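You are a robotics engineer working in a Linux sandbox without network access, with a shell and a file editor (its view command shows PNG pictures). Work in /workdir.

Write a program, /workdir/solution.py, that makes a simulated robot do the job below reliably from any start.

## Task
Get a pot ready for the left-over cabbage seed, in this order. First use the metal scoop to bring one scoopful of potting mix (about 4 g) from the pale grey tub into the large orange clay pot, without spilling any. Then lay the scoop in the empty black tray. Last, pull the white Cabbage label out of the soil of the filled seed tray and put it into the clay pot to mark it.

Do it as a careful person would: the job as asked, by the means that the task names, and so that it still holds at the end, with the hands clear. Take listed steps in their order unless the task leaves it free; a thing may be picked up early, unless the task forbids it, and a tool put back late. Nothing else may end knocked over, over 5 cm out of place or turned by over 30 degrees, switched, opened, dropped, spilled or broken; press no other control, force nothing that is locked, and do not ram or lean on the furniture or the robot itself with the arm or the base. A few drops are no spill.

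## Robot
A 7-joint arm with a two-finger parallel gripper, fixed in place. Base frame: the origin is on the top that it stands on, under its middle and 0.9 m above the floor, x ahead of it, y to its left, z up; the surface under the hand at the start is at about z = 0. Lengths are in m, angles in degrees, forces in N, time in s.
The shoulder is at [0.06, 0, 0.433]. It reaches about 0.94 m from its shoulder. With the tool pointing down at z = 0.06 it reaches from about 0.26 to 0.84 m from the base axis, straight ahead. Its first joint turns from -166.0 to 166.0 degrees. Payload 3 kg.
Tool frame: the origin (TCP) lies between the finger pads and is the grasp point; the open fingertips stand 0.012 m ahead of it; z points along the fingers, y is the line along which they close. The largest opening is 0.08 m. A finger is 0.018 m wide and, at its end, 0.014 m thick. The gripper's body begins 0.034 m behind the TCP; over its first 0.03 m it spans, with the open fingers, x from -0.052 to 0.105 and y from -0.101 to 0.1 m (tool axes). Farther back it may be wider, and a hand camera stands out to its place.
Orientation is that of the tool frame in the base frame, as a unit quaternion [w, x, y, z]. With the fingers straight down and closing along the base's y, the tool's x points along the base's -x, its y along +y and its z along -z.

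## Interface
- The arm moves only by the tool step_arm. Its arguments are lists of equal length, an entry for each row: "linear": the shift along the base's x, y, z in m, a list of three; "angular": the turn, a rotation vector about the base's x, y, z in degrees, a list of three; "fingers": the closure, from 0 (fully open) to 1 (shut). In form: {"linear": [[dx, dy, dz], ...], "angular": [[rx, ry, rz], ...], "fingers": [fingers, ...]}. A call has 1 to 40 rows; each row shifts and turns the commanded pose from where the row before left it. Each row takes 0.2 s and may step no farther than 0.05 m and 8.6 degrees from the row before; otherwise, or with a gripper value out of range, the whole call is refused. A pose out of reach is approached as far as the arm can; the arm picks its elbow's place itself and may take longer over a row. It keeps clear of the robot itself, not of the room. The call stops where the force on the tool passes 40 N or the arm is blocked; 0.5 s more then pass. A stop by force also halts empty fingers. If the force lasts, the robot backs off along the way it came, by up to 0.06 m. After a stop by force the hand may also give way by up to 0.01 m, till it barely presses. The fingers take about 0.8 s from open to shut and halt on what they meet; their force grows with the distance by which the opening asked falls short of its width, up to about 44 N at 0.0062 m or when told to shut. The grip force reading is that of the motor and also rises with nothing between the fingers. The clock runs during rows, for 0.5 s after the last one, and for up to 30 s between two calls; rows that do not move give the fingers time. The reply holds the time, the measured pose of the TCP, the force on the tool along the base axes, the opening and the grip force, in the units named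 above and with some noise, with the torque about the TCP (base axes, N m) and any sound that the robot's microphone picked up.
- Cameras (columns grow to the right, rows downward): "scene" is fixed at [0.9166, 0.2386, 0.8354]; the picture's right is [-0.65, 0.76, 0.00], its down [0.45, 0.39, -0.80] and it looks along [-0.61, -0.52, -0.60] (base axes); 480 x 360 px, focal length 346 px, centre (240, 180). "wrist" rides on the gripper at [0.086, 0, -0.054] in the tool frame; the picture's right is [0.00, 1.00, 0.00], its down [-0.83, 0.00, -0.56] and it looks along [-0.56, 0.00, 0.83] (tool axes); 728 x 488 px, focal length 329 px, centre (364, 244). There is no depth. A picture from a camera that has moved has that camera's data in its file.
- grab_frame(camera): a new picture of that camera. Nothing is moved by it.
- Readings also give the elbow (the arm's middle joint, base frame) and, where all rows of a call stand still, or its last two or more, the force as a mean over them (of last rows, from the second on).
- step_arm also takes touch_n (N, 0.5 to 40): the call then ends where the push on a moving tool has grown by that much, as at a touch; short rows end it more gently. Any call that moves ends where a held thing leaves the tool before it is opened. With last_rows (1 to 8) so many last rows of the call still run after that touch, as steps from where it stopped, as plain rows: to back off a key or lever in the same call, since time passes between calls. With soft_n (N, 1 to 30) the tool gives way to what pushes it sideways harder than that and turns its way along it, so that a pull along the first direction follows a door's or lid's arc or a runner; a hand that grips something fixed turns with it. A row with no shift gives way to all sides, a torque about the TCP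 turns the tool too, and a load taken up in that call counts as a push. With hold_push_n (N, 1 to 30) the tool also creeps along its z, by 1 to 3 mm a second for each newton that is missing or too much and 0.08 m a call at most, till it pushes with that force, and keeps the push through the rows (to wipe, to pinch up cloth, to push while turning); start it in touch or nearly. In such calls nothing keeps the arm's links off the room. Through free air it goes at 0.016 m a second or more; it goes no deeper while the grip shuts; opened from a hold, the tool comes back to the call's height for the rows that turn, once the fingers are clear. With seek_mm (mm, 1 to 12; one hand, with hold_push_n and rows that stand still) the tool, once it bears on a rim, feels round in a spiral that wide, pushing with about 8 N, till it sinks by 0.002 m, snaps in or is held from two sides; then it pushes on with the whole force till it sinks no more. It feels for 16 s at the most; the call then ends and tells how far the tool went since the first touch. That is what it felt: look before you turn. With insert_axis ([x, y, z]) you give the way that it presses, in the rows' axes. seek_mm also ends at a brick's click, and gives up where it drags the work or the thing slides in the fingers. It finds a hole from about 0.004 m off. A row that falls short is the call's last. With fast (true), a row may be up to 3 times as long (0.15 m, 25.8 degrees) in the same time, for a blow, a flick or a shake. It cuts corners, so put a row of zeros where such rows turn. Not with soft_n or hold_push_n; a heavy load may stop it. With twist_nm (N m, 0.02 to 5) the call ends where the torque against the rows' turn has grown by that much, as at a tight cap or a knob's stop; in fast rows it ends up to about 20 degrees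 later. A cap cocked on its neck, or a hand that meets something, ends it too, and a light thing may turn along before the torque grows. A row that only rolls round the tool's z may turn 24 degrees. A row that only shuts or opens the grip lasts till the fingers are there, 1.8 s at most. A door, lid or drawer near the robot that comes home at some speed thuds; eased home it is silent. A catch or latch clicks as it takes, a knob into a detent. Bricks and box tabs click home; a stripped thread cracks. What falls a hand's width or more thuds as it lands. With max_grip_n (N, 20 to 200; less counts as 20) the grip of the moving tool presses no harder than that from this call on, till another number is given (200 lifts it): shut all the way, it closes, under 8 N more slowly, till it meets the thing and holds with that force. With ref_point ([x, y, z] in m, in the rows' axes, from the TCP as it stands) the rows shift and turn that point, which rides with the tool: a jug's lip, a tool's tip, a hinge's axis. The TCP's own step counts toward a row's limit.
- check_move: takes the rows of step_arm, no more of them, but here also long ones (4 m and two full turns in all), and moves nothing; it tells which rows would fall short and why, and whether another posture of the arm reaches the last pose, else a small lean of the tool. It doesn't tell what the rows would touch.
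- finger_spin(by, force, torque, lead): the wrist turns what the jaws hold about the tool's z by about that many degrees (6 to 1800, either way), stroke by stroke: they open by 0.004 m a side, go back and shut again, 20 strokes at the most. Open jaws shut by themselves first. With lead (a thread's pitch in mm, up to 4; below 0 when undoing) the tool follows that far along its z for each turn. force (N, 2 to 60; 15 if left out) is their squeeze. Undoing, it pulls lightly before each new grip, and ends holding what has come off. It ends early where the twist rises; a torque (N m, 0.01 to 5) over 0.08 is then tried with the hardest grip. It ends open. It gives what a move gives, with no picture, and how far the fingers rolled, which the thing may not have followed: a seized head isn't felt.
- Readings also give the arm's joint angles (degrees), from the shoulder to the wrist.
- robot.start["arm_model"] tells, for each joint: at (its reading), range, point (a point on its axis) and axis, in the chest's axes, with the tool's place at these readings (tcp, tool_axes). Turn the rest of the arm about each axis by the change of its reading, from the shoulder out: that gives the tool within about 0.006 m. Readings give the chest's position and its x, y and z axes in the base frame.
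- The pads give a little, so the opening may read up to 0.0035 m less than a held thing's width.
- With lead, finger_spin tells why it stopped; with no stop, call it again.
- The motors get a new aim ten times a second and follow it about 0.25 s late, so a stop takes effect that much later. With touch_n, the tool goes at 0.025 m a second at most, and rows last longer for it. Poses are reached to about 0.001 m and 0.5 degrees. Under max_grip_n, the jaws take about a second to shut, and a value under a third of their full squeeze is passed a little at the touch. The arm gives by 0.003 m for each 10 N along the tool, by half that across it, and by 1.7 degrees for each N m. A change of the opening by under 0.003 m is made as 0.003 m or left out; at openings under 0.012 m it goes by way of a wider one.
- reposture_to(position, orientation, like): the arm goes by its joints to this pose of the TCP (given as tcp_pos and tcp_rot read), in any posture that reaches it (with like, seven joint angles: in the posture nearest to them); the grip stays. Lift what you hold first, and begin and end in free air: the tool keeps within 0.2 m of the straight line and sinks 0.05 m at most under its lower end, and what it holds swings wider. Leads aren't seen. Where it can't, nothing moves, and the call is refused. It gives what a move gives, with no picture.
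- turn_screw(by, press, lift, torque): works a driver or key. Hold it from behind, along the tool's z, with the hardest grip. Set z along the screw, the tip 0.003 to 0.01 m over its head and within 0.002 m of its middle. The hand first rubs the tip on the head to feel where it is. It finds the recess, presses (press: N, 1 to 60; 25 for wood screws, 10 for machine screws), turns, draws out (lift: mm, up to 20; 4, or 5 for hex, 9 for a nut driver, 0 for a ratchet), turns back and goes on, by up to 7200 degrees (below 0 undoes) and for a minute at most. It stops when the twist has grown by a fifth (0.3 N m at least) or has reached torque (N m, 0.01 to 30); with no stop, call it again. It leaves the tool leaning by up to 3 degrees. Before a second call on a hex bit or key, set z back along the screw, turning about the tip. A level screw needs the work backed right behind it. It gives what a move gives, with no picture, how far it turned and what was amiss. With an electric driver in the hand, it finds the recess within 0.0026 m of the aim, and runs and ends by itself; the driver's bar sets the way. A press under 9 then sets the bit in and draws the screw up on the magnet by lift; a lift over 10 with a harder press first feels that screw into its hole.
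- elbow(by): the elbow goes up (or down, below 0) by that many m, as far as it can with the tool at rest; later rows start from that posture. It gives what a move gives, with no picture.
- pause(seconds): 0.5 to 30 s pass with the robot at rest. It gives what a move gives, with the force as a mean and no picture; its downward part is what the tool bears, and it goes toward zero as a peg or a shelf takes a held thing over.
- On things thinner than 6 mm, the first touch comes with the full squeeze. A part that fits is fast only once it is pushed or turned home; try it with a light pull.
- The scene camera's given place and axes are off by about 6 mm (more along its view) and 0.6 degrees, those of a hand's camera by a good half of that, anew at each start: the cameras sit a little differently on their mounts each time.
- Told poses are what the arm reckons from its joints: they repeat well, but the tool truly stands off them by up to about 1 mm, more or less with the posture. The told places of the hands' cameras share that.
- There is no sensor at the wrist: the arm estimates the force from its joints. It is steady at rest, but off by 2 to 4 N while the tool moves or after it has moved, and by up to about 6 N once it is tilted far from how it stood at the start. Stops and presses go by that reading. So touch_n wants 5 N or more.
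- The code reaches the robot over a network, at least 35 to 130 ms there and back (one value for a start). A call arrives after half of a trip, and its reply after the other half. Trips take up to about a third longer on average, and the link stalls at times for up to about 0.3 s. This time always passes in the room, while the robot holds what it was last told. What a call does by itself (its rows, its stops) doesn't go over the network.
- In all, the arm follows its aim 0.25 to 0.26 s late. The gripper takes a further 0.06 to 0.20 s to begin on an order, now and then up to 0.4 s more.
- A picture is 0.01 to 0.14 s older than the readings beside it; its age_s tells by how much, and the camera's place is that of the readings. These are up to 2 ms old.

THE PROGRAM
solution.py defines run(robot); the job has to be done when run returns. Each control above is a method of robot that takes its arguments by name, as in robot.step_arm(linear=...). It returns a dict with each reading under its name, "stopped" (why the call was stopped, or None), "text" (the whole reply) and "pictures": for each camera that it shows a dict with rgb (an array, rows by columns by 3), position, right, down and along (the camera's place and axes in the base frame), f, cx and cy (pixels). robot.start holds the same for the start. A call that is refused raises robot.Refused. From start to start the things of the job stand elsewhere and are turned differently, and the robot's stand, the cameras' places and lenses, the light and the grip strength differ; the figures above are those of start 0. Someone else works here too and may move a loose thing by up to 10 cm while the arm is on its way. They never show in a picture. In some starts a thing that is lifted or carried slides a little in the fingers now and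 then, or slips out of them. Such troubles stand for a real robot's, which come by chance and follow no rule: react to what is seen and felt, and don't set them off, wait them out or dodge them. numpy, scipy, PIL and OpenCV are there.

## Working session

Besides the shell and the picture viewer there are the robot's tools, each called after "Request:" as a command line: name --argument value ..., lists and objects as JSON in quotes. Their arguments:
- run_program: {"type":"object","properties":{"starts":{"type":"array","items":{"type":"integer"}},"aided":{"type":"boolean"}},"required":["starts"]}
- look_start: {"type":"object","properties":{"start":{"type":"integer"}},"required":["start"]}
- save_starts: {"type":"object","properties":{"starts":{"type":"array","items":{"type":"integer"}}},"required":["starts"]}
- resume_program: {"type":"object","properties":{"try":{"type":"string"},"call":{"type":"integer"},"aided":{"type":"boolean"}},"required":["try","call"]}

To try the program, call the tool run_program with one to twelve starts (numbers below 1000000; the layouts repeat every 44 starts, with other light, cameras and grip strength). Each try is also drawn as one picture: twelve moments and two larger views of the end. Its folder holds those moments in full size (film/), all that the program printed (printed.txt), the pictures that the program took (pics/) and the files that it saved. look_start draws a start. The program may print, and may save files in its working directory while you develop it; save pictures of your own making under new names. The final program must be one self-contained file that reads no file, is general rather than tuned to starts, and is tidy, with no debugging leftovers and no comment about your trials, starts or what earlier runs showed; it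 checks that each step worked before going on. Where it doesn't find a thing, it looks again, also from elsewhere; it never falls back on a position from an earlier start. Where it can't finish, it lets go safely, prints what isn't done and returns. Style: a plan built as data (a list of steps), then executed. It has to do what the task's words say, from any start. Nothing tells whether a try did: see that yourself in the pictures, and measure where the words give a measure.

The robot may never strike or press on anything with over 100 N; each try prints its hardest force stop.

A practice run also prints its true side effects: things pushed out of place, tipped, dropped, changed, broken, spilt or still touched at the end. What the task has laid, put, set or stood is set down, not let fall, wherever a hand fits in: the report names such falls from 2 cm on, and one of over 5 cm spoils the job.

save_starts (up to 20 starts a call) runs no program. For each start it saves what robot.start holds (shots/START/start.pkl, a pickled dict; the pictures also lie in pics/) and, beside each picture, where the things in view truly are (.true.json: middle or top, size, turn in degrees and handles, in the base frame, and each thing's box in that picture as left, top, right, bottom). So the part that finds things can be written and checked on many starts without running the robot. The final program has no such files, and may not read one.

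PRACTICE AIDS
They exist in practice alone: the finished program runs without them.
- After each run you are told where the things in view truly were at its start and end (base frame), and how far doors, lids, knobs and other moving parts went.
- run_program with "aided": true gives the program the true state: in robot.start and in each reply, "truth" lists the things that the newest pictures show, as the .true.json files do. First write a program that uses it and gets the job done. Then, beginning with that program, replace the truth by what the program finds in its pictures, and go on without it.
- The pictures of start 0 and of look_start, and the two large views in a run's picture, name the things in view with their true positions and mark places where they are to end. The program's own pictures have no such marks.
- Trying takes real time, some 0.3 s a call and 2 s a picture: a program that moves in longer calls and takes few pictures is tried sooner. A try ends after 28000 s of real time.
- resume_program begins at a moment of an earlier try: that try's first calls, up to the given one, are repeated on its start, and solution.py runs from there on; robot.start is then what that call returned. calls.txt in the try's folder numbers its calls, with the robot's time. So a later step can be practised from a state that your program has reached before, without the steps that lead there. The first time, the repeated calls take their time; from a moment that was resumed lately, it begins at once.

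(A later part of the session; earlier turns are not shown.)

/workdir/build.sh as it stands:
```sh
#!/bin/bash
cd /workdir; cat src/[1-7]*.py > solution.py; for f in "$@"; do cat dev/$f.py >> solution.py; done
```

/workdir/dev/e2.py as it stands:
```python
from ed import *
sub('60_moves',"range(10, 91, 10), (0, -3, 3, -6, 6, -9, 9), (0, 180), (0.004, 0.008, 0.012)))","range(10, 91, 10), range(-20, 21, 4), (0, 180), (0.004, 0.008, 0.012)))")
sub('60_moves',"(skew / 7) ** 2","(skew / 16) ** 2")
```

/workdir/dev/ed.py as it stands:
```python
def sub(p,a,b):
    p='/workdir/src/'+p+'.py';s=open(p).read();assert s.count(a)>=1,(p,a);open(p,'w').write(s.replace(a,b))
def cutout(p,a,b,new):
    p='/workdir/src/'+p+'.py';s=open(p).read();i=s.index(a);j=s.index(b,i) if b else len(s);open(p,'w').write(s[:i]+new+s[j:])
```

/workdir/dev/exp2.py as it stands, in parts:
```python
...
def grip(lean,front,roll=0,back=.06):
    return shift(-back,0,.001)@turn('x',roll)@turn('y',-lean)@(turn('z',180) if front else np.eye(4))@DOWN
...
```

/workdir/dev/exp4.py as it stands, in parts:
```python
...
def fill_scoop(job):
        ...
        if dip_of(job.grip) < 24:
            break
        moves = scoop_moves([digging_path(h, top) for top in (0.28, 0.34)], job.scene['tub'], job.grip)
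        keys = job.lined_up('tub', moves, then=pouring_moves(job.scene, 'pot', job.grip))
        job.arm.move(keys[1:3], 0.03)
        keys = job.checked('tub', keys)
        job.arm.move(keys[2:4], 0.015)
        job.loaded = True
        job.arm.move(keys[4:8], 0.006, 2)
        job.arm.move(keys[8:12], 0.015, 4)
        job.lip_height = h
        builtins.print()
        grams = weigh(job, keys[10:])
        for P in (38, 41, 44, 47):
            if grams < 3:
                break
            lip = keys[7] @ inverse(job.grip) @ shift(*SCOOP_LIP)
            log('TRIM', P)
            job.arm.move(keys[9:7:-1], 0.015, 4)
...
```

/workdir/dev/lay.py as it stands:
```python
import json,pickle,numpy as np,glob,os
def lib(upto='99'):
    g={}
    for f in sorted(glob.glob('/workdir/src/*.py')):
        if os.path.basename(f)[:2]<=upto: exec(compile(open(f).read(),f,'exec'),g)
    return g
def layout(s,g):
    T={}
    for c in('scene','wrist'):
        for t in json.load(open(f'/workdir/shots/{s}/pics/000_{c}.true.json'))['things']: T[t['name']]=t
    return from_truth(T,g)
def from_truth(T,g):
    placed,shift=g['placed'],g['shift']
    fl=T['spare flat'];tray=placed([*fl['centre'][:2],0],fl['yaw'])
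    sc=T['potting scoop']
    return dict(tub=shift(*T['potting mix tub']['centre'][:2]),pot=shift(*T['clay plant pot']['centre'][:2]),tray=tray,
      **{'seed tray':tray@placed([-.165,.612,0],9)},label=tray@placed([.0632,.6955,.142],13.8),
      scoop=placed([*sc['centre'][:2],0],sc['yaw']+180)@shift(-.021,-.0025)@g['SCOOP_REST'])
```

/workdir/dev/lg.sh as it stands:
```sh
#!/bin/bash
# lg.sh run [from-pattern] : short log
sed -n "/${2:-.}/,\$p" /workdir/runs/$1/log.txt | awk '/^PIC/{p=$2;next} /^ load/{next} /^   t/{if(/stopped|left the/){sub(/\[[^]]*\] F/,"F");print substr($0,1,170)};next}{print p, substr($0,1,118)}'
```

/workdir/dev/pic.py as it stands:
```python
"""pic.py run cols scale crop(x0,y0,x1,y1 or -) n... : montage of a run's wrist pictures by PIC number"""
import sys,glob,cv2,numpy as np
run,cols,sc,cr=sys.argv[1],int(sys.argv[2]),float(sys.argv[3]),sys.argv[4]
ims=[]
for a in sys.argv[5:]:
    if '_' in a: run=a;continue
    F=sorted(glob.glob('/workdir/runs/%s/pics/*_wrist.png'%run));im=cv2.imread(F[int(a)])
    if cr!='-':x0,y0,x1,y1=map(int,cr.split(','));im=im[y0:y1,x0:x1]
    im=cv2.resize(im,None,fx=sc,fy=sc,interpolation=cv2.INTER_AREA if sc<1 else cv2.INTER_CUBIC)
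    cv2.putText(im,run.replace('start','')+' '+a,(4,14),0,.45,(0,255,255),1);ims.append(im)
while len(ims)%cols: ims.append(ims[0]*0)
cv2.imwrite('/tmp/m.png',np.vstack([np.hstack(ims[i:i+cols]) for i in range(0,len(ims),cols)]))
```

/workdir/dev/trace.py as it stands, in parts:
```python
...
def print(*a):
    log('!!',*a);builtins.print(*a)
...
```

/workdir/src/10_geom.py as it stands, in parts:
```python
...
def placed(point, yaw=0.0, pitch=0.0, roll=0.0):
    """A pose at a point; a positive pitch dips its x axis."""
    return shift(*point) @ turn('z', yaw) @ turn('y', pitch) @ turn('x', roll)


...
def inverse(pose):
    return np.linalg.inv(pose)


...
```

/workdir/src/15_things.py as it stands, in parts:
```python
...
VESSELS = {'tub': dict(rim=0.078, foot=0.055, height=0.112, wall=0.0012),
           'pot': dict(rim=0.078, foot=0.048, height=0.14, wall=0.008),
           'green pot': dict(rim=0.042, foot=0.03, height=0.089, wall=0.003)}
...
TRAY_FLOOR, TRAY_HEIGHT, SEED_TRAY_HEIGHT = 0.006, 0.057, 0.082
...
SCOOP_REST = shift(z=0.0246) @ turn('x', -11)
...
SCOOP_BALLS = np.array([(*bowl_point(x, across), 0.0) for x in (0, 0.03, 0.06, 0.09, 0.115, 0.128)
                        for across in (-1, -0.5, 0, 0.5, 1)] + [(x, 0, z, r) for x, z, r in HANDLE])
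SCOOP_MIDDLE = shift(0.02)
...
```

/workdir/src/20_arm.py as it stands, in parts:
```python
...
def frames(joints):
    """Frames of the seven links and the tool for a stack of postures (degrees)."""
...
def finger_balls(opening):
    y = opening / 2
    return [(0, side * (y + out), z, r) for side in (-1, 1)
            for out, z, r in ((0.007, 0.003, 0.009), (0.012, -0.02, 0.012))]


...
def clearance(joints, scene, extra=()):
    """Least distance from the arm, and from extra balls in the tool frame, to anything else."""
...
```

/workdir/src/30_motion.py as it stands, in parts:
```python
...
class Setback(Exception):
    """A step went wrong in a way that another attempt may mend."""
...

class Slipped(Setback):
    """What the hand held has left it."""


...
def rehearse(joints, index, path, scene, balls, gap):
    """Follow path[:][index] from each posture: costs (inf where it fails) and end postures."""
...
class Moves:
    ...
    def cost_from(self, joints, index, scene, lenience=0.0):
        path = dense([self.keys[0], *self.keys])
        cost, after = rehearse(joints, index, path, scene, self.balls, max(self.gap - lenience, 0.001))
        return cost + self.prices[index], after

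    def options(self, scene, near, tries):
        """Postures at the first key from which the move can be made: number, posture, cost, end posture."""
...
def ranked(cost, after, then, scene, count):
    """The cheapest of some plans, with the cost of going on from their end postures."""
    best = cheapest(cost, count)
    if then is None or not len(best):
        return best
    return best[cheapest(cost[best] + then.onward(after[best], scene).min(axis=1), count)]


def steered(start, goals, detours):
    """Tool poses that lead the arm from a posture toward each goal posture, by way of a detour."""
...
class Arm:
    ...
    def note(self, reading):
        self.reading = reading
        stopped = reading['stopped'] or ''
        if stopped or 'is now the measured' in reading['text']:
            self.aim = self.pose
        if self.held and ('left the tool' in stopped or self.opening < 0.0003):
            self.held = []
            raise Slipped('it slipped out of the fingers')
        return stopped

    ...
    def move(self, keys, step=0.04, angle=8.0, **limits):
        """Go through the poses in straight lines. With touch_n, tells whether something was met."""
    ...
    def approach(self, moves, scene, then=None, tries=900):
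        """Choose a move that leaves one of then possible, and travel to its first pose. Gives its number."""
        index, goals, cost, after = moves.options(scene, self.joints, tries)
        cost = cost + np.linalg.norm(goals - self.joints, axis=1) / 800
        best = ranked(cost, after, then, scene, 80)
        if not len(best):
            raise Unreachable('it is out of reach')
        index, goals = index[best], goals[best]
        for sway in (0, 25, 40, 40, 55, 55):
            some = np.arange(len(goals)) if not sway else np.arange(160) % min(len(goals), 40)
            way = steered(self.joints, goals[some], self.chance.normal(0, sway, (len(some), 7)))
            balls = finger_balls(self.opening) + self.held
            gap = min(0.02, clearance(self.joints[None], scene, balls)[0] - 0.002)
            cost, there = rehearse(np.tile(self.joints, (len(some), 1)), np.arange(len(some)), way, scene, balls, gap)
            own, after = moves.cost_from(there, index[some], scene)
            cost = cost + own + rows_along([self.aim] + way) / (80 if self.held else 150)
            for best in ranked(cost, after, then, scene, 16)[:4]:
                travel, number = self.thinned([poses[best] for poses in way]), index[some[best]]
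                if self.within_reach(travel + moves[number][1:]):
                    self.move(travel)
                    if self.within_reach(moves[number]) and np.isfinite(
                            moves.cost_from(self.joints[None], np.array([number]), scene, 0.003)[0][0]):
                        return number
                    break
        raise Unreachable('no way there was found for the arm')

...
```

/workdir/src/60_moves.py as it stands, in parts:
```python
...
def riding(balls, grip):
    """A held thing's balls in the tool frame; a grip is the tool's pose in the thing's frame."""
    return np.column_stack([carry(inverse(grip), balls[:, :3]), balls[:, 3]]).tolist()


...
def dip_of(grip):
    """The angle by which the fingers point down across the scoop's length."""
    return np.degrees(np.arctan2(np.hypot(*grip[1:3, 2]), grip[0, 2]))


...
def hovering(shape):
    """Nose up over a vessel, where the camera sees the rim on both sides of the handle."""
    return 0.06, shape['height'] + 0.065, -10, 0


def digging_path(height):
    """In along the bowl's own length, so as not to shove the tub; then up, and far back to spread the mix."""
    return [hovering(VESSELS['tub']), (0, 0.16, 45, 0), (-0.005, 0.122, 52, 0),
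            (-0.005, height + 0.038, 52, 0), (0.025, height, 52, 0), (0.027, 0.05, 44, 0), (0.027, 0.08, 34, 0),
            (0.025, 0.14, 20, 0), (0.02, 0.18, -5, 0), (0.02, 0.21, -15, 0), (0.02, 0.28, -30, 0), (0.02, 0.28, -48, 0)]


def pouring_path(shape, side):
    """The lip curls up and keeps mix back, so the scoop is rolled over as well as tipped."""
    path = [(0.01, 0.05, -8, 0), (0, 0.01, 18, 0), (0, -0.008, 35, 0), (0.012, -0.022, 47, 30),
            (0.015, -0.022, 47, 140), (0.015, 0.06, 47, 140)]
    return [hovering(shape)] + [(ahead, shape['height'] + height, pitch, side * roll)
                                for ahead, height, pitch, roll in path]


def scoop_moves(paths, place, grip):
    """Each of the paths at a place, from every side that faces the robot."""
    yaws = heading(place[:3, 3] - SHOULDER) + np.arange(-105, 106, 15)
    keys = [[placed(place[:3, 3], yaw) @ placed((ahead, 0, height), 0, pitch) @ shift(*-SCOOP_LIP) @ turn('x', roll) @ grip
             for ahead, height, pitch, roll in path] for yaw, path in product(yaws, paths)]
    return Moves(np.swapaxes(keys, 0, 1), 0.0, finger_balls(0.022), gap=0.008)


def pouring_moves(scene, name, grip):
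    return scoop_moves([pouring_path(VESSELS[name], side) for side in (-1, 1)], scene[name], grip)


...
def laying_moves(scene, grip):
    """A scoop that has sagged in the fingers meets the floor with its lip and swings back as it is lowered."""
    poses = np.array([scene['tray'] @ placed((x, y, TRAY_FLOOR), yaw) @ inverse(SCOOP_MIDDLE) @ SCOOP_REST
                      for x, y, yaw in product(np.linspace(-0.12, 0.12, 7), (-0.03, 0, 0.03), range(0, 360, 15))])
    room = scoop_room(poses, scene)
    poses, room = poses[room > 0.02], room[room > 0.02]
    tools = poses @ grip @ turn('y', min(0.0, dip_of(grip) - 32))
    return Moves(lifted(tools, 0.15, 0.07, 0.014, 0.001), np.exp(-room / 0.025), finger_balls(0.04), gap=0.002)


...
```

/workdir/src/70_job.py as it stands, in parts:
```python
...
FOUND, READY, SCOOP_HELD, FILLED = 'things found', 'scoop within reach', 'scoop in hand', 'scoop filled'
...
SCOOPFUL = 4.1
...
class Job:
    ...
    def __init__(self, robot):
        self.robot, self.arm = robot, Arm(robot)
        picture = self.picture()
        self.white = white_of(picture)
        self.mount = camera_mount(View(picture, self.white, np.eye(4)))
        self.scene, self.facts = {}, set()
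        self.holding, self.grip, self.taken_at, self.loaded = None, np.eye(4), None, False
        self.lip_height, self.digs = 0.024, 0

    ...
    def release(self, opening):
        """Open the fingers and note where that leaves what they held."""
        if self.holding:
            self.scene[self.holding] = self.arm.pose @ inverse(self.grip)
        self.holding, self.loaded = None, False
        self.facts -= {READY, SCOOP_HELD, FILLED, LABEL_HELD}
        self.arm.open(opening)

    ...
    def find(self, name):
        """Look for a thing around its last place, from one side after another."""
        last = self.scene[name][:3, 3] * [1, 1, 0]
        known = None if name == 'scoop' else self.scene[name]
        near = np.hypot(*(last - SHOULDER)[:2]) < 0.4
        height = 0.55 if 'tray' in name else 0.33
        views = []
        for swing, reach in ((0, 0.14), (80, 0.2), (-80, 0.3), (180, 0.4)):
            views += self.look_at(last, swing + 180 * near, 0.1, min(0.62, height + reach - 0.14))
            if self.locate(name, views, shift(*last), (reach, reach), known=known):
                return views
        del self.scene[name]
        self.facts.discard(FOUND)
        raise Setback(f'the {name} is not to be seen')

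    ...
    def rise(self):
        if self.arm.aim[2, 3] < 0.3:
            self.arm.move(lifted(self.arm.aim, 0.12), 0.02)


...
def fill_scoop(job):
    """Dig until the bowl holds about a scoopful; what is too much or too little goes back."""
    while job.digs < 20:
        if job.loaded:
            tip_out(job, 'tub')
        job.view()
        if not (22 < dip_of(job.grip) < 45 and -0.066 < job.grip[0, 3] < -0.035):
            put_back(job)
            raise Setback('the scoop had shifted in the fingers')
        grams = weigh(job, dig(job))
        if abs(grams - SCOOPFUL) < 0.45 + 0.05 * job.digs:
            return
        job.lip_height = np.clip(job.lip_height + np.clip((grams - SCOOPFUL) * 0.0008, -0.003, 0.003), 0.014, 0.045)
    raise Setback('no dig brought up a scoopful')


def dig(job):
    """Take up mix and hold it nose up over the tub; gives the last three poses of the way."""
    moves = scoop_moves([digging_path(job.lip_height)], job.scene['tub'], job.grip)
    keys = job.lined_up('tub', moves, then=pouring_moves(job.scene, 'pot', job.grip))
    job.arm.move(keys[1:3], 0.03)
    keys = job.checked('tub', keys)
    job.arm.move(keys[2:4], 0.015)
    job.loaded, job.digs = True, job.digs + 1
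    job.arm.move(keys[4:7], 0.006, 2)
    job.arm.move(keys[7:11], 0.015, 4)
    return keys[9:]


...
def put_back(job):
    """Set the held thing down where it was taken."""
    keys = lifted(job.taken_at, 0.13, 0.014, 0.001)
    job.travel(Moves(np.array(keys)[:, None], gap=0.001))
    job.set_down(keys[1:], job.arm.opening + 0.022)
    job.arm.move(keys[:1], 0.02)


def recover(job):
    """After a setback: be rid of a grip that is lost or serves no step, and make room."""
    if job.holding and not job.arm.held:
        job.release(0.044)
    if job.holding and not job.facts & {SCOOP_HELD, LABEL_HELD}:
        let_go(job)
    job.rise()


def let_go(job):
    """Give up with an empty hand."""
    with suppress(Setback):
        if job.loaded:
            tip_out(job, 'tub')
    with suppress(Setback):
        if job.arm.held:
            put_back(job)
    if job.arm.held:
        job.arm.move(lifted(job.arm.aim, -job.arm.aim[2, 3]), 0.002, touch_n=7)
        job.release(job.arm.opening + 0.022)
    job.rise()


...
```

```bash
cd /workdir/dev && cat > e3.py <<'EOF'
from ed import *
cutout('60_moves','def digging_path','def pouring_path','''def digging_path(depth, top):
    """Down by the near wall and across the middle, so as not to shove the tub; then up, and far back."""
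    return [hovering(VESSELS['tub']), (0, 0.16, 45, 0), (-0.012, 0.122, 60, 0), (-0.02, depth + 0.03, 66, 0),
            (-0.02, depth, 66, 0), (0.014, depth, 52, 0), (0.02, 0.05, 44, 0), (0.022, 0.08, 36, 0),
            (0.025, 0.14, 20, 0), (0.02, 0.18, -5, 0), (0.02, 0.21, -15, 0), (0.02, top, -30, 0), (0.02, top, -48, 0)]


''')
sub('70_job',"scoop_moves([digging_path(job.lip_height)], job.scene['tub'], job.grip)","scoop_moves([digging_path(job.lip_height, top) for top in (0.28, 0.34)], job.scene['tub'], job.grip)")
sub('70_job','''    job.arm.move(keys[4:7], 0.006, 2)
    job.arm.move(keys[7:11], 0.015, 4)
    return keys[9:]''','''    job.arm.move(keys[4:8], 0.006, 2)
    job.arm.move(keys[8:12], 0.015, 4)
    return keys[10:]''')
sub('70_job','self.lip_height, self.digs = 0.024, 0','self.lip_height, self.digs = 0.026, 0')
sub('60_moves','''    poses = np.array([scene['tray'] @ placed((x, y, TRAY_FLOOR), yaw) @ inverse(SCOOP_MIDDLE) @ SCOOP_REST
''','''    roll = np.clip(-np.degrees(np.arctan(grip[2, 1] / grip[1, 1])), -11, 11)
    poses = np.array([scene['tray'] @ placed((x, y, TRAY_FLOOR + SCOOP_REST[2, 3]), yaw, 0, roll) @ inverse(SCOOP_MIDDLE)
''')
EOF
python3 e3.py; cat > t21.py <<'EOF'
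from lay import *
import time,sys
g=lib();globals().update(g)
def attempt(j,moves,then,sc,held,sway,rng,N=160):
    index, goals, cost, after = moves.options(sc, j, 900)
    cost = cost + np.linalg.norm(goals - j, axis=1) / 800
    best = ranked(cost, after, then, sc, 80)
    index, goals = index[best], goals[best]
    print(len(best),'goals');print(goals[:6].round())
    for sway in (0,25,40,55,70,90):
      for rep in range(1 if not sway else 3):
        t=time.time()
        some = np.arange(len(goals)) if not sway else np.arange(N) % min(len(goals), 40)
        way = steered(j, goals[some], rng.normal(0, sway, (len(some), 7)))
        balls = finger_balls(.022) + held
        gap = min(0.02, clearance(j[None], sc, balls)[0] - 0.002)
        cost, there = rehearse(np.tile(j, (len(some), 1)), np.arange(len(some)), way, sc, balls, gap)
        own, after = moves.cost_from(there, index[some], sc)
        r=ranked(cost+own, after, then, sc, 16)
        print(sway,'way ok',np.isfinite(cost).sum(),'arrived',(np.abs(there-goals[some]).max(1)<20).sum(),'own',np.isfinite(cost+own).sum(),'then',len(r),'%.1fs'%(time.time()-t))
sc=layout(2,g);j=np.array([32.5, -0.8, -18.6, 133.8, 40.8, 90.1, 35.6])
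tool=frames(j[None])[0,7];grip=inverse(placed([.3424,.2576,.3733],142.2,.4,-.3))@tool
print(grip.round(3),dip_of(grip))
moves=scoop_moves([digging_path(.026, top) for top in (0.28, 0.34)], sc['tub'], grip)
attempt(j,moves,pouring_moves(sc,'pot',grip),sc,riding(SCOOP_BALLS,grip),0,np.random.default_rng(0))
EOF
python3 t21.py
```

```text
[[ 0.543 -0.004  0.84  -0.059]
 [-0.013 -1.     0.003  0.   ]
 [ 0.839 -0.012 -0.543  0.001]
 [ 0.     0.     0.     1.   ]] 32.90851652182427
71 goals
[[-15.  57.   8.  81.  49.  87.  39.]
 [-12.  46.   3. 102.  65.  77.  33.]
 [-13.  46.   4. 102.  64.  76.  33.]
 [ -8.  46.  -2. 102.  67.  79.  32.]
 [-21.  58.  16.  82.  43.  84.  42.]
 [-19.  46.  10. 103.  60.  73.  35.]]
0 way ok 67 arrived 53 own 67 then 16 0.9s
25 way ok 92 arrived 80 own 92 then 16 1.1s
25 way ok 108 arrived 90 own 108 then 16 1.1s
25 way ok 95 arrived 87 own 95 then 16 1.1s
40 way ok 64 arrived 57 own 64 then 16 1.0s
40 way ok 74 arrived 53 own 74 then 16 1.1s
40 way ok 64 arrived 52 own 64 then 16 1.0s
55 way ok 48 arrived 35 own 47 then 15 1.1s
55 way ok 40 arrived 36 own 40 then 16 1.1s
55 way ok 59 arrived 50 own 58 then 16 1.1s
70 way ok 41 arrived 33 own 40 then 16 1.1s
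70 way ok 40 arrived 34 own 40 then 16 1.1s
70 way ok 30 arrived 26 own 30 then 15 1.0s
90 way ok 21 arrived 14 own 21 then 16 1.0s
90 way ok 31 arrived 25 own 30 then 16 1.1s
90 way ok 23 arrived 17 own 23 then 14 1.0s
```

```bash
cd /workdir && sed -n '28,60p' runs/021_start2/calls.txt | cut -c1-200; grep -c check_move runs/02*/calls.txt
```

```text
28 32.3 s grab_frame
29 33.1 s check_move
30 36.7 s step_arm
31 36.8 s check_move
32 37.9 s pause
33 38.0 s grab_frame
34 39.5 s step_arm
35 43.0 s step_arm
36 44.1 s pause
37 44.2 s grab_frame
38 46.5 s step_arm
39 48.2 s step_arm
40 50.0 s step_arm
41 51.2 s pause
42 51.3 s grab_frame
43 55.9 s step_arm
44 57.0 s pause
45 57.1 s grab_frame
46 61.6 s step_arm
47 62.7 s pause
48 62.8 s grab_frame
49 66.7 s pause
50 66.8 s grab_frame
51 70.7 s pause
52 70.8 s grab_frame
53 74.8 s pause
54 74.9 s grab_frame
55 78.9 s pause
56 79.0 s grab_frame
57 81.7 s check_move
58 90.3 s step_arm
59 99.1 s step_arm
60 103.3 s step_arm
runs/020_start10/calls.txt:45
runs/020_start27/calls.txt:58
runs/020_start3/calls.txt:67
runs/020_start5/calls.txt:31
runs/021_start0/calls.txt:36
runs/021_start1/calls.txt:60
runs/021_start2/calls.txt:82
runs/021_start4/calls.txt:44
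runs/021_start5/calls.txt:79
runs/021_start6/calls.txt:53
runs/021_start7/calls.txt:51
runs/021_start9/calls.txt:107
runs/022_start11/calls.txt:43
runs/022_start19/calls.txt:39
runs/022_start3/calls.txt:49
```

```bash
cd /workdir/dev && cat > e4.py <<'EOF'
from ed import *
sub('30_motion','''        for sway in (0, 25, 40, 40, 55, 55):
            some = np.arange(len(goals)) if not sway else np.arange(160) % min(len(goals), 40)
''','''        for sway in (0, 25, 40, 40, 55, 55, 55, 70, 70, 70, 85, 85):
            some = np.arange(160 if sway else len(goals)) % len(goals)
''')
cutout('70_job','def recover(job)','def let_go','''def recover(job, trouble):
    """After a setback: be rid of a grip that is lost or of no use, and make room."""
    if job.holding and not job.arm.held:
        job.release(0.044)
    if job.holding == 'scoop' and (isinstance(trouble, (Unreachable, Shifted)) or SCOOP_HELD not in job.facts):
        let_go(job)
    job.rise()


''')
sub('70_job','recover(job)\n','recover(job, trouble)\n')
sub('70_job','''            put_back(job)
            raise Setback('the scoop had shifted in the fingers')''','''            raise Shifted('the scoop has shifted in the fingers')''')
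sub('30_motion','''class Slipped(Setback):
    """What the hand held has left it."""
''','''class Shifted(Setback):
    """What the hand holds has to be taken anew."""
''')
sub('30_motion',"raise Slipped(","raise Setback(")
sub('70_job','np.clip((grams - SCOOPFUL) * 0.0008, -0.003, 0.003), 0.014, 0.045)','np.clip((grams - SCOOPFUL) * 0.0009, -0.003, 0.003), 0.016, 0.04)')
EOF
python3 e4.py; cd ..; grep -n Slipped src/*; ./build.sh trace; python3 -c "import solution"; rm -f log.txt; grep -A7 'fitted label.*s1.00' runs/022_start11/log.txt | tail -8 | cut -c1-150
```

```text
 fitted label [0.9198 -0.0884 0.1422 y147.7 p-1.8 r-0.2] e0.63 t0.97 s1.00 moved 0.3
   t 715.1 [0.9181, -0.0867, 0.1918] [-16.4, 73.7, 9.2, 47.7, 65.3, 46.9, 76.4] F [-2.6, -1.2, -1.5] w 0.0262  
   t 718.1 [0.9182, -0.0864, 0.1327] [-15.2, 87.3, 9.0, 31.8, 63.0, 48.5, 78.9] F [-2.5, -0.7, -1.6] w 0.0262  
   t 719.3 [0.9177, -0.0864, 0.1328] [-15.3, 87.6, 9.0, 31.1, 62.8, 49.1, 78.4] F [2.6, -2.3, -1.4] w 0.0016  
   t 721.5 [0.9186, -0.0872, 0.1919] [-16.6, 73.5, 9.7, 48.1, 64.7, 46.0, 76.6] F [-2.2, -1.0, -2.0] w 0.0013  
   t 722.4 [0.9187, -0.0868, 0.212] [-16.8, 70.5, 9.7, 50.8, 64.7, 46.0, 77.1] F [-2.0, -1.3, -1.3] w 0.0013  
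## put_label_in_pot  t 722.4 lip 0.0470
   t 729.9 [0.67, -0.5091, 0.2422] [-25.5, 55.7, -18.5, 65.9, 0.9, 52.2, -76.0] F [-2.3, -0.5, -0.3] w 0.0013  
```

Request:
run_program --starts '[0,9,13,14,15,16,17,18,19,20]'

```text
start 0: the program ran to its end; ended at 633 s after 450 calls; force stops 0; side effects: none; picture: runs/023_start0/film.png
truly, at the start (base frame, m): potting scoop middle [0.328, 0.006, 0.021], turned 102.0 degrees; potting mix tub middle [0.397, -0.303, 0.056], turned -98.0 degrees; clay plant pot middle [0.376, -0.776, 0.07], turned 163.0 degrees; spare flat middle [0.09, -0.45, 0.029], turned -90.0 degrees; cabbage label middle [0.785, -0.512, 0.09], turned -81.0 degrees
truly, at the end (base frame, m): potting scoop middle [0.095, -0.399, 0.025], turned -90.0 degrees; potting mix tub middle [0.397, -0.303, 0.056], turned -98.0 degrees; clay plant pot middle [0.376, -0.776, 0.07], turned 163.0 degrees; spare flat middle [0.09, -0.45, 0.029], turned -90.0 degrees; cabbage label middle [0.373, -0.773, 0.029], turned 92.0 degrees; green plant pot middle [0.2, -0.8, 0.044], turned -90.0 degrees; watering wand middle [0.362, -0.989, 0.058], turned -90.0 degrees
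truly, parts that move: wand valve turns from 0 (shut) to 90 (open) degrees: -0 at the start, -0 to -0 on the way, -0 at the end
(w 4.7 h 26) (w 5.8 h 27) (w 3.9 h 28) pour_into_pot: there is no straight way there
(w 1.5 h 28) (w 6.5 h 26) (w 3.1 h 28) (w 4.3 h 27) Done.

start 9: the program ran to its end; ended at 224 s after 173 calls; force stops 0; side effects: none; picture: runs/023_start9/film.png
truly, at the start (base frame, m): potting scoop middle [0.227, -0.066, 0.021], turned 68.0 degrees; potting mix tub middle [0.602, 0.123, 0.056], turned 93.0 degrees; clay plant pot middle [0.864, 0.256, 0.07], turned 40.0 degrees; spare flat middle [0.6, -0.11, 0.029], turned 0.0 degrees; cabbage label middle [0.662, 0.585, 0.09], turned 9.0 degrees
truly, at the end (base frame, m): potting scoop middle [0.516, -0.111, 0.025], turned 0.0 degrees; potting mix tub middle [0.602, 0.123, 0.056], turned 93.0 degrees; clay plant pot middle [0.864, 0.256, 0.07], turned 40.0 degrees; spare flat middle [0.6, -0.11, 0.029], turned 0.0 degrees; green plant pot middle [0.95, 0.0, 0.044], turned 0.0 degrees
truly, parts that move: wand valve turns from 0 (shut) to 90 (open) degrees: -0 at the start, -0 to -0 on the way, -0 at the end
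(w 4.1 h 26) Done.

start 13: the program ran to its end; ended at 211 s after 150 calls; force stops 0; side effects: none; picture: runs/023_start13/film.png
truly, at the start (base frame, m): potting scoop middle [0.329, 0.105, 0.021], turned 10.0 degrees; potting mix tub middle [0.594, -0.068, 0.056], turned -37.0 degrees; clay plant pot middle [0.792, -0.271, 0.07], turned -119.0 degrees; spare flat middle [0.382, -0.325, 0.029], turned -45.0 degrees; cabbage label middle [0.917, 0.123, 0.09], turned -36.0 degrees
truly, at the end (base frame, m): potting scoop middle [0.347, -0.294, 0.025], turned -46.0 degrees; potting mix tub middle [0.594, -0.068, 0.056], turned -37.0 degrees; clay plant pot middle [0.792, -0.271, 0.07], turned -119.0 degrees; spare flat middle [0.382, -0.325, 0.029], turned -45.0 degrees; cabbage label middle [0.792, -0.267, 0.038], turned 31.0 degrees; green plant pot middle [0.707, -0.495, 0.044], turned -45.0 degrees; watering wand middle [0.956, -0.513, 0.058], turned -45.0 degrees
truly, parts that move: wand valve turns from 0 (shut) to 90 (open) degrees: -0 at the start, -0 to -0 on the way, -0 at the end
(w 4.0 h 26) Done.

start 14: the program ran to its end; ended at 438 s after 335 calls; force stops 0; side effects: none; picture: runs/023_start14/film.png
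truly, at the start (base frame, m): potting scoop middle [0.23, -0.043, 0.021], turned -117.0 degrees; potting mix tub middle [0.556, -0.253, 0.056], turned 140.0 degrees; clay plant pot middle [0.799, -0.482, 0.07], turned 2.0 degrees; spare flat middle [0.382, -0.467, 0.029], turned -45.0 degrees; cabbage label middle [0.917, -0.018, 0.09], turned -36.0 degrees; cabbage cell insert middle [0.698, 0.083, 0.043], turned -36.0 degrees; cabbage seed tray middle [0.698, 0.083, 0.029], turned -36.0 degrees
truly, at the end (base frame, m): potting scoop middle [0.346, -0.388, 0.025], turned -60.0 degrees; potting mix tub middle [0.556, -0.253, 0.056], turned 140.0 degrees; clay plant pot middle [0.799, -0.482, 0.07], turned 2.0 degrees; spare flat middle [0.382, -0.467, 0.029], turned -45.0 degrees; cabbage label middle [0.811, -0.491, 0.042], turned 19.0 degrees; green plant pot middle [0.707, -0.636, 0.044], turned -45.0 degrees; watering wand middle [0.956, -0.654, 0.058], turned -45.0 degrees
truly, parts that move: wand valve turns from 0 (shut) to 90 (open) degrees: -0 at the start, -0 to -0 on the way, -0 at the end
bring_scoop_into_reach: the scoop was not where it had been
take_scoop: it slipped out of the fingers
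(w 5.1 h 26) (w 2.7 h 27) (w 4.6 h 26) pull_label: the label was not where it had been
Done.

start 15: the program ran to its end; ended at 876 s after 601 calls; force stops 0; side effects: none; picture: runs/023_start15/film.png
truly, at the start (base frame, m): potting scoop middle [0.315, 0.062, 0.021], turned 144.0 degrees; potting mix tub middle [0.394, -0.435, 0.056], turned 167.0 degrees; clay plant pot middle [0.396, -0.75, 0.07], turned -5.0 degrees; spare flat middle [0.09, -0.45, 0.029], turned -90.0 degrees; cabbage label middle [0.785, -0.512, 0.09], turned -81.0 degrees
truly, at the end (base frame, m): potting scoop middle [0.089, -0.399, 0.025], turned -90.0 degrees; potting mix tub middle [0.403, -0.428, 0.056], turned 168.0 degrees; clay plant pot middle [0.396, -0.75, 0.07], turned -5.0 degrees; spare flat middle [0.09, -0.45, 0.029], turned -90.0 degrees; cabbage label middle [0.394, -0.75, 0.036], turned -160.0 degrees; green plant pot middle [0.2, -0.8, 0.044], turned -90.0 degrees; watering wand middle [0.362, -0.989, 0.058], turned -90.0 degrees
truly, parts that move: wand valve turns from 0 (shut) to 90 (open) degrees: -0 at the start, -0 to -0 on the way, -0 at the end
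bring_scoop_into_reach: the scoop was not where it had been
(w 3.3 h 26) (w 5.6 h 25) (w 3.3 h 27) (w 2.8 h 26) (w 2.0 h 25) (w 5.4 h 23) (w 7.4 h 24) fill_scoop: the scoop has shifted in the fingers
(w 2.1 h 27) (w 2.4 h 25) (w 4.2 h 24) Done.

start 16: the program ran to its end; ended at 404 s after 277 calls; force stops 0; side effects: none; picture: runs/023_start16/film.png
truly, at the start (base frame, m): potting scoop middle [0.35, -0.113, 0.021], turned -135.0 degrees; potting mix tub middle [0.315, -0.414, 0.056], turned -155.0 degrees; clay plant pot middle [0.29, -0.654, 0.07], turned -98.0 degrees; spare flat middle [0.04, -0.5, 0.029], turned -90.0 degrees; cabbage label middle [0.735, -0.562, 0.09], turned -81.0 degrees
truly, at the end (base frame, m): potting scoop middle [0.034, -0.461, 0.025], turned -90.0 degrees; potting mix tub middle [0.315, -0.414, 0.056], turned -155.0 degrees; clay plant pot middle [0.29, -0.654, 0.07], turned -98.0 degrees; spare flat middle [0.04, -0.5, 0.029], turned -90.0 degrees; cabbage label middle [0.289, -0.652, 0.037], turned 59.0 degrees; green plant pot middle [0.15, -0.85, 0.044], turned -90.0 degrees
survey: not found: pot
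(w 8.9 h 26) (w 2.4 h 29) (w 4.3 h 27) Done.

start 17: the program ran to its end; ended at 292 s after 220 calls; force stops 0; side effects: none; picture: runs/023_start17/film.png
truly, at the start (base frame, m): potting scoop middle [0.275, 0.108, 0.021], turned 15.0 degrees; potting mix tub middle [0.607, 0.204, 0.056], turned -166.0 degrees; clay plant pot middle [0.855, 0.164, 0.07], turned -157.0 degrees; spare flat middle [0.6, -0.11, 0.029], turned 0.0 degrees; cabbage label middle [0.662, 0.585, 0.09], turned 9.0 degrees
truly, at the end (base frame, m): potting scoop middle [0.556, -0.109, 0.025], turned 0.0 degrees; potting mix tub middle [0.607, 0.204, 0.056], turned -166.0 degrees; clay plant pot middle [0.855, 0.164, 0.07], turned -157.0 degrees; spare flat middle [0.6, -0.11, 0.029], turned 0.0 degrees; green plant pot middle [0.95, 0.0, 0.044], turned 0.0 degrees; watering wand middle [1.139, 0.163, 0.058], turned 0.0 degrees
truly, parts that move: wand valve turns from 0 (shut) to 90 (open) degrees: -0 at the start, -0 to -0 on the way, -0 at the end
take_scoop: it slipped out of the fingers
take_scoop: it slipped out of the fingers
(w 6.3 h 26) (w 4.6 h 28) Done.

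start 18: the program ran to its end; ended at 606 s after 405 calls; force stops 0; side effects: none; picture: runs/023_start18/film.png
truly, at the start (base frame, m): potting scoop middle [0.271, 0.044, 0.021], turned 93.0 degrees; potting mix tub middle [0.585, 0.183, 0.056], turned 73.0 degrees; clay plant pot middle [0.915, 0.204, 0.07], turned -56.0 degrees; spare flat middle [0.6, -0.11, 0.029], turned 0.0 degrees; cabbage label middle [0.662, 0.585, 0.09], turned 9.0 degrees
truly, at the end (base frame, m): potting scoop middle [0.527, -0.109, 0.025], turned -1.0 degrees; potting mix tub middle [0.585, 0.183, 0.056], turned 73.0 degrees; clay plant pot middle [0.915, 0.204, 0.07], turned -56.0 degrees; spare flat middle [0.6, -0.11, 0.029], turned 0.0 degrees; cabbage label middle [0.914, 0.201, 0.035], turned -169.0 degrees; green plant pot middle [0.95, 0.0, 0.044], turned 0.0 degrees; watering wand middle [1.139, 0.163, 0.058], turned 0.0 degrees
truly, parts that move: wand valve turns from 0 (shut) to 90 (open) degrees: -0 at the start, -0 to -0 on the way, -0 at the end
(w 5.6 h 26) (w 3.4 h 27) (w 2.3 h 27) (w 3.2 h 25) (w 1.6 h 24) (w 5.8 h 22) (w 4.0 h 24) Done.

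start 19: the program ran to its end; ended at 273 s after 181 calls; force stops 0; side effects: none; picture: runs/023_start19/film.png
truly, at the start (base frame, m): potting scoop middle [0.264, -0.03, 0.021], turned 98.0 degrees; potting mix tub middle [0.612, 0.21, 0.056], turned -98.0 degrees; clay plant pot middle [0.928, 0.204, 0.07], turned -45.0 degrees; spare flat middle [0.65, -0.11, 0.029], turned 0.0 degrees; cabbage label middle [0.712, 0.585, 0.09], turned 9.0 degrees
truly, at the end (base frame, m): potting scoop middle [0.694, -0.073, 0.025], turned -165.0 degrees; potting mix tub middle [0.612, 0.21, 0.056], turned -98.0 degrees; clay plant pot middle [0.928, 0.204, 0.07], turned -45.0 degrees; spare flat middle [0.65, -0.11, 0.029], turned 0.0 degrees; cabbage label middle [0.93, 0.201, 0.03], turned -55.0 degrees; green plant pot middle [1.0, 0.0, 0.044], turned 0.0 degrees; watering wand middle [1.189, 0.163, 0.058], turned 0.0 degrees
truly, parts that move: wand valve turns from 0 (shut) to 90 (open) degrees: -0 at the start, -0 to -0 on the way, -0 at the end
bring_scoop_into_reach: something was in the way of the hand
take_scoop: it slipped out of the fingers
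(w 3.8 h 26) Done.

start 20: the program ran to its end; ended at 503 s after 351 calls; force stops 0; side effects: none; picture: runs/023_start20/film.png
truly, at the start (base frame, m): potting scoop middle [0.285, 0.217, 0.021], turned 129.0 degrees; potting mix tub middle [0.54, 0.202, 0.056], turned 88.0 degrees; clay plant pot middle [0.806, 0.238, 0.07], turned 179.0 degrees; spare flat middle [0.6, -0.06, 0.029], turned 0.0 degrees; cabbage cell insert middle [0.435, 0.552, 0.043], turned 9.0 degrees; cabbage seed tray middle [0.435, 0.552, 0.029], turned 9.0 degrees
truly, at the end (base frame, m): potting scoop middle [0.516, -0.068, 0.025], turned 0.0 degrees; potting mix tub middle [0.54, 0.202, 0.056], turned 88.0 degrees; clay plant pot middle [0.806, 0.238, 0.07], turned 179.0 degrees; spare flat middle [0.6, -0.06, 0.029], turned 0.0 degrees; cabbage label middle [0.802, 0.239, 0.031], turned 108.0 degrees; green plant pot middle [0.95, 0.05, 0.044], turned 0.0 degrees
(w 5.2 h 26) (w 1.8 h 27) (w 2.7 h 25) (w 5.0 h 24) (w 4.1 h 24) Done.
```

View /workdir/runs/023_start9/film.png

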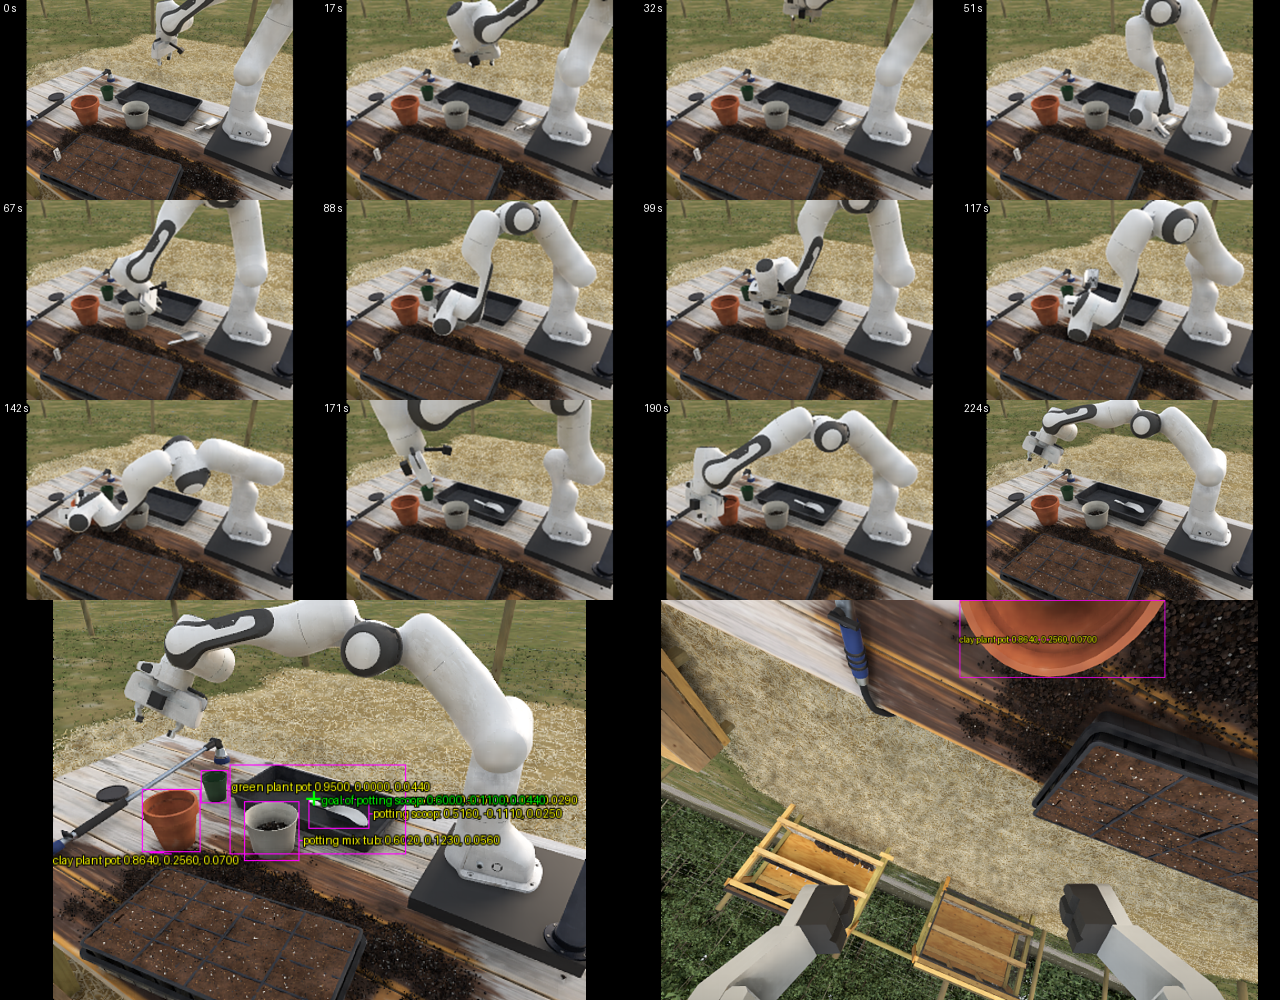

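```bash
cd /workdir && echo 16; dev/lg.sh 023_start16 | sed -n '1,30p' | grep -E 'pot|!!' | cut -c1-110; echo 14; dev/lg.sh 023_start14 pull_label| head -20 | cut -c1-110; echo 19; dev/lg.sh 023_start19 | sed -n '8,16p' | cut -c1-150; echo 0;  grep -B12 'no straight way' runs/023_start0/log.txt | cut -c1-150
```

```text
16
6  found green pot [0.3174 0.5411 0.0000 y0.0 p-0.0 r0.0] e0.34 t0.14 s1.00
6  found pot [0.2892 -0.6541 0.0000 y0.0 p-0.0 r0.0] e0.92 t0.97 s0.72
7  found green pot [0.3174 0.5411 0.0000 y0.0 p-0.0 r0.0] e0.34 t0.14 s1.00
7  found pot [0.2892 -0.6541 0.0000 y0.0 p-0.0 r0.0] e0.92 t0.97 s0.72
8  found green pot [0.3174 0.5411 0.0000 y0.0 p-0.0 r0.0] e0.34 t0.14 s1.00
8  found pot [0.2892 -0.6541 0.0000 y0.0 p-0.0 r0.0] e0.92 t0.97 s0.72
9  found green pot [0.3160 0.5397 0.0000 y0.0 p-0.0 r0.0] e0.32 t0.07 s1.66
9  found pot [0.2892 -0.6541 0.0000 y0.0 p-0.0 r0.0] e0.92 t0.97 s0.72
10  found green pot [0.3160 0.5397 0.0000 y0.0 p-0.0 r0.0] e0.32 t0.07 s1.66
10  found pot [0.2892 -0.6541 0.0000 y0.0 p-0.0 r0.0] e0.92 t0.97 s0.72
11  found green pot [0.3715 0.9436 0.0000 y0.0 p-0.0 r0.0] e0.64 t0.00 s1.00
11  found pot [0.2892 -0.6541 0.0000 y0.0 p-0.0 r0.0] e0.92 t0.97 s0.72
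12  found green pot [0.3715 0.9436 0.0000 y0.0 p-0.0 r0.0] e0.64 t0.00 s1.00
12  found pot [0.2892 -0.6541 0.0000 y0.0 p-0.0 r0.0] e0.92 t0.97 s0.72
12 !! survey: not found: pot
17  found green pot [0.1478 -0.8549 0.0000 y0.0 p-0.0 r0.0] e0.73 t0.96 s2.21
17  found pot [0.2900 -0.6575 0.0000 y0.0 p-0.0 r0.0] e0.72 t0.99 s2.56
14
 ## pull_label  t 346.3 lip 0.0257
57  found seed tray [0.6997 0.0827 0.0000 y144.0 p-0.0 r0.0] e0.86 t0.67 s0.73
58  found label [0.9191 -0.0174 0.1420 y-30.5 p-0.0 r0.0] e1.05 t0.99 s2.00
61  found label [0.9183 -0.0176 0.1420 y147.5 p-0.0 r0.0] e1.00 t0.99 s3.00
61  fitted label [0.9189 -0.0178 0.1415 y147.5 p-1.5 r0.2] e1.06 t0.99 s3.00 moved 0.8
62  fitted label [0.9194 -0.0182 0.1415 y147.5 p-1.5 r0.2] e0.39 t0.94 s1.00 moved 0.6
62 !! pull_label: the label was not where it had been
62 ## pull_label  t 378.9 lip 0.0257
63  found seed tray [0.6997 0.0825 0.0000 y144.1 p-0.0 r0.0] e0.85 t0.67 s0.73
64  found label [0.9194 -0.0174 0.1420 y-29.5 p-0.0 r0.0] e1.06 t0.99 s2.00
67  found label [0.9185 -0.0173 0.1420 y147.6 p-0.0 r0.0] e1.01 t0.99 s3.00
67  fitted label [0.9189 -0.0179 0.1415 y147.9 p-1.5 r-0.6] e1.08 t0.99 s3.00 moved 0.9
68  fitted label [0.9191 -0.0180 0.1415 y147.9 p-1.5 r-0.6] e0.43 t0.97 s1.00 moved 0.3
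68 ## put_label_in_pot  t 416.5 lip 0.0257
69  fitted pot [0.7994 -0.4824 0.0000 y0.0 p-0.0 r0.0] e1.02 t0.97 s0.64 moved 1.3
70  fitted pot [0.7994 -0.4822 0.0000 y0.0 p-0.0 r0.0] e1.03 t0.97 s0.64 moved 0.2
71  label shows True
71 ## move_clear  t 435.9 lip 0.0257
71 !! Done.
19
6 ## bring_scoop_into_reach  t 21.9 lip 0.0260
7  found scoop [0.2599 -0.0083 0.0246 y-82.2 p0.2 r-13.6] e0.75 t0.98 s1.00
7 ## fetch_scoop  t 37.6 lip 0.0260
8  fitted scoop [0.2597 -0.0088 0.0246 y-82.1 p0.2 r-11.3] e0.87 t0.98 s1.00 moved 0.6
9  fitted scoop [0.2601 -0.0087 0.0246 y-82.3 p0.2 r-10.7] e0.83 t0.98 s0.90 moved 0.5
   t 55.0 [0.2527, 0.0447, 0.0281] F [0.5, 0.3, -1.0] w 0.044 stopped in row 4: the force on the tool changed by as much as was asked; the commanded p
9 !! bring_scoop_into_reach: something was in the way of the hand
9 ## bring_scoop_into_reach  t 56.8 lip 0.0260
10  found scoop [0.2598 -0.0080 0.0246 y-82.0 p0.2 r-13.9] e0.76 t0.98 s1.00
0
PIC 39
 hand [0.4804 -0.2481 0.2896 y-146.9 p-30.8 r0.0] e0.84 t0.98 s0.74 grip [-0.0485 -0.0002  0.0026] dip 31.5
 load 3.75 g lip 0.10 pitch -30.8
   t 213.9 [0.516, -0.2238, 0.2651] [22.3, 57.4, -37.5, 91.1, -27.9, 107.1, -43.2] F [1.2, 1.8, -4.6] w 0.0213  
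   t 215.0 [0.516, -0.2237, 0.2659] [22.4, 57.2, -37.5, 91.2, -28.0, 107.0, -43.2] F [1.7, 2.6, -3.3] w 0.0213  
PIC 40
 hand [0.4796 -0.2478 0.2891 y-147.1 p-30.6 r0.6] e0.86 t0.98 s0.74 grip [-0.0483 -0.0002  0.0026] dip 31.5
 load 4.07 g lip 0.00 pitch -30.6
   t 216.7 [0.5274, -0.2165, 0.1806] [17.8, 58.2, -32.5, 91.1, -19.6, 94.1, -38.0] F [1.0, 1.7, -1.1] w 0.0213  
 WEIGHT 3.91 lip 0.0280 pic 40
## pour_into_pot  t 216.7 lip 0.0280
## tip_out ('pot',) t 216.7 lip 0.0280
!! pour_into_pot: there is no straight way there
```

```bash
cd /workdir && for s in 9 17; do grep -B1 'label shows' runs/023_start$s/log.txt | head -1; done; grep -n 'PIC' runs/023_start9/log.txt | tail -1; dev/lg.sh 023_start9 pull_label | cut -c1-60 | head; n9=$(grep PIC runs/023_start9/log.txt | tail -1 | cut -d' ' -f2); n17=$(grep PIC runs/023_start17/log.txt | tail -1 | cut -d' ' -f2); python3 dev/pic.py 023_start9 2 0.9 - $n9 023_start17 $n17 023_start14 58 60
```

```text
PIC 36
PIC 46
193:PIC 36
 ## pull_label  t 164.7 lip 0.0260
27  found seed tray [0.4322 0.5023 0.0000 y8.9 p-0.0 r0.0] e
28  found label [0.6588 0.5857 0.1420 y-164.4 p-0.0 r0.0] e0
29  found label [0.6596 0.5861 0.1420 y-164.4 p-0.0 r0.0] e0
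32  found label [0.6615 0.5863 0.1420 y14.8 p-0.0 r0.0] e0.9
32  fitted label [0.6625 0.5864 0.1411 y13.9 p2.0 r0.3] e1.0
33  fitted label [0.6634 0.5866 0.1411 y13.9 p2.0 r0.3] e0.5
33 ## put_label_in_pot  t 202.8 lip 0.0260
34  fitted pot [0.8632 0.2571 0.0000 y0.0 p-0.0 r0.0] e0.82 
35  fitted pot [0.8631 0.2576 0.0000 y0.0 p-0.0 r0.0] e0.60 
```

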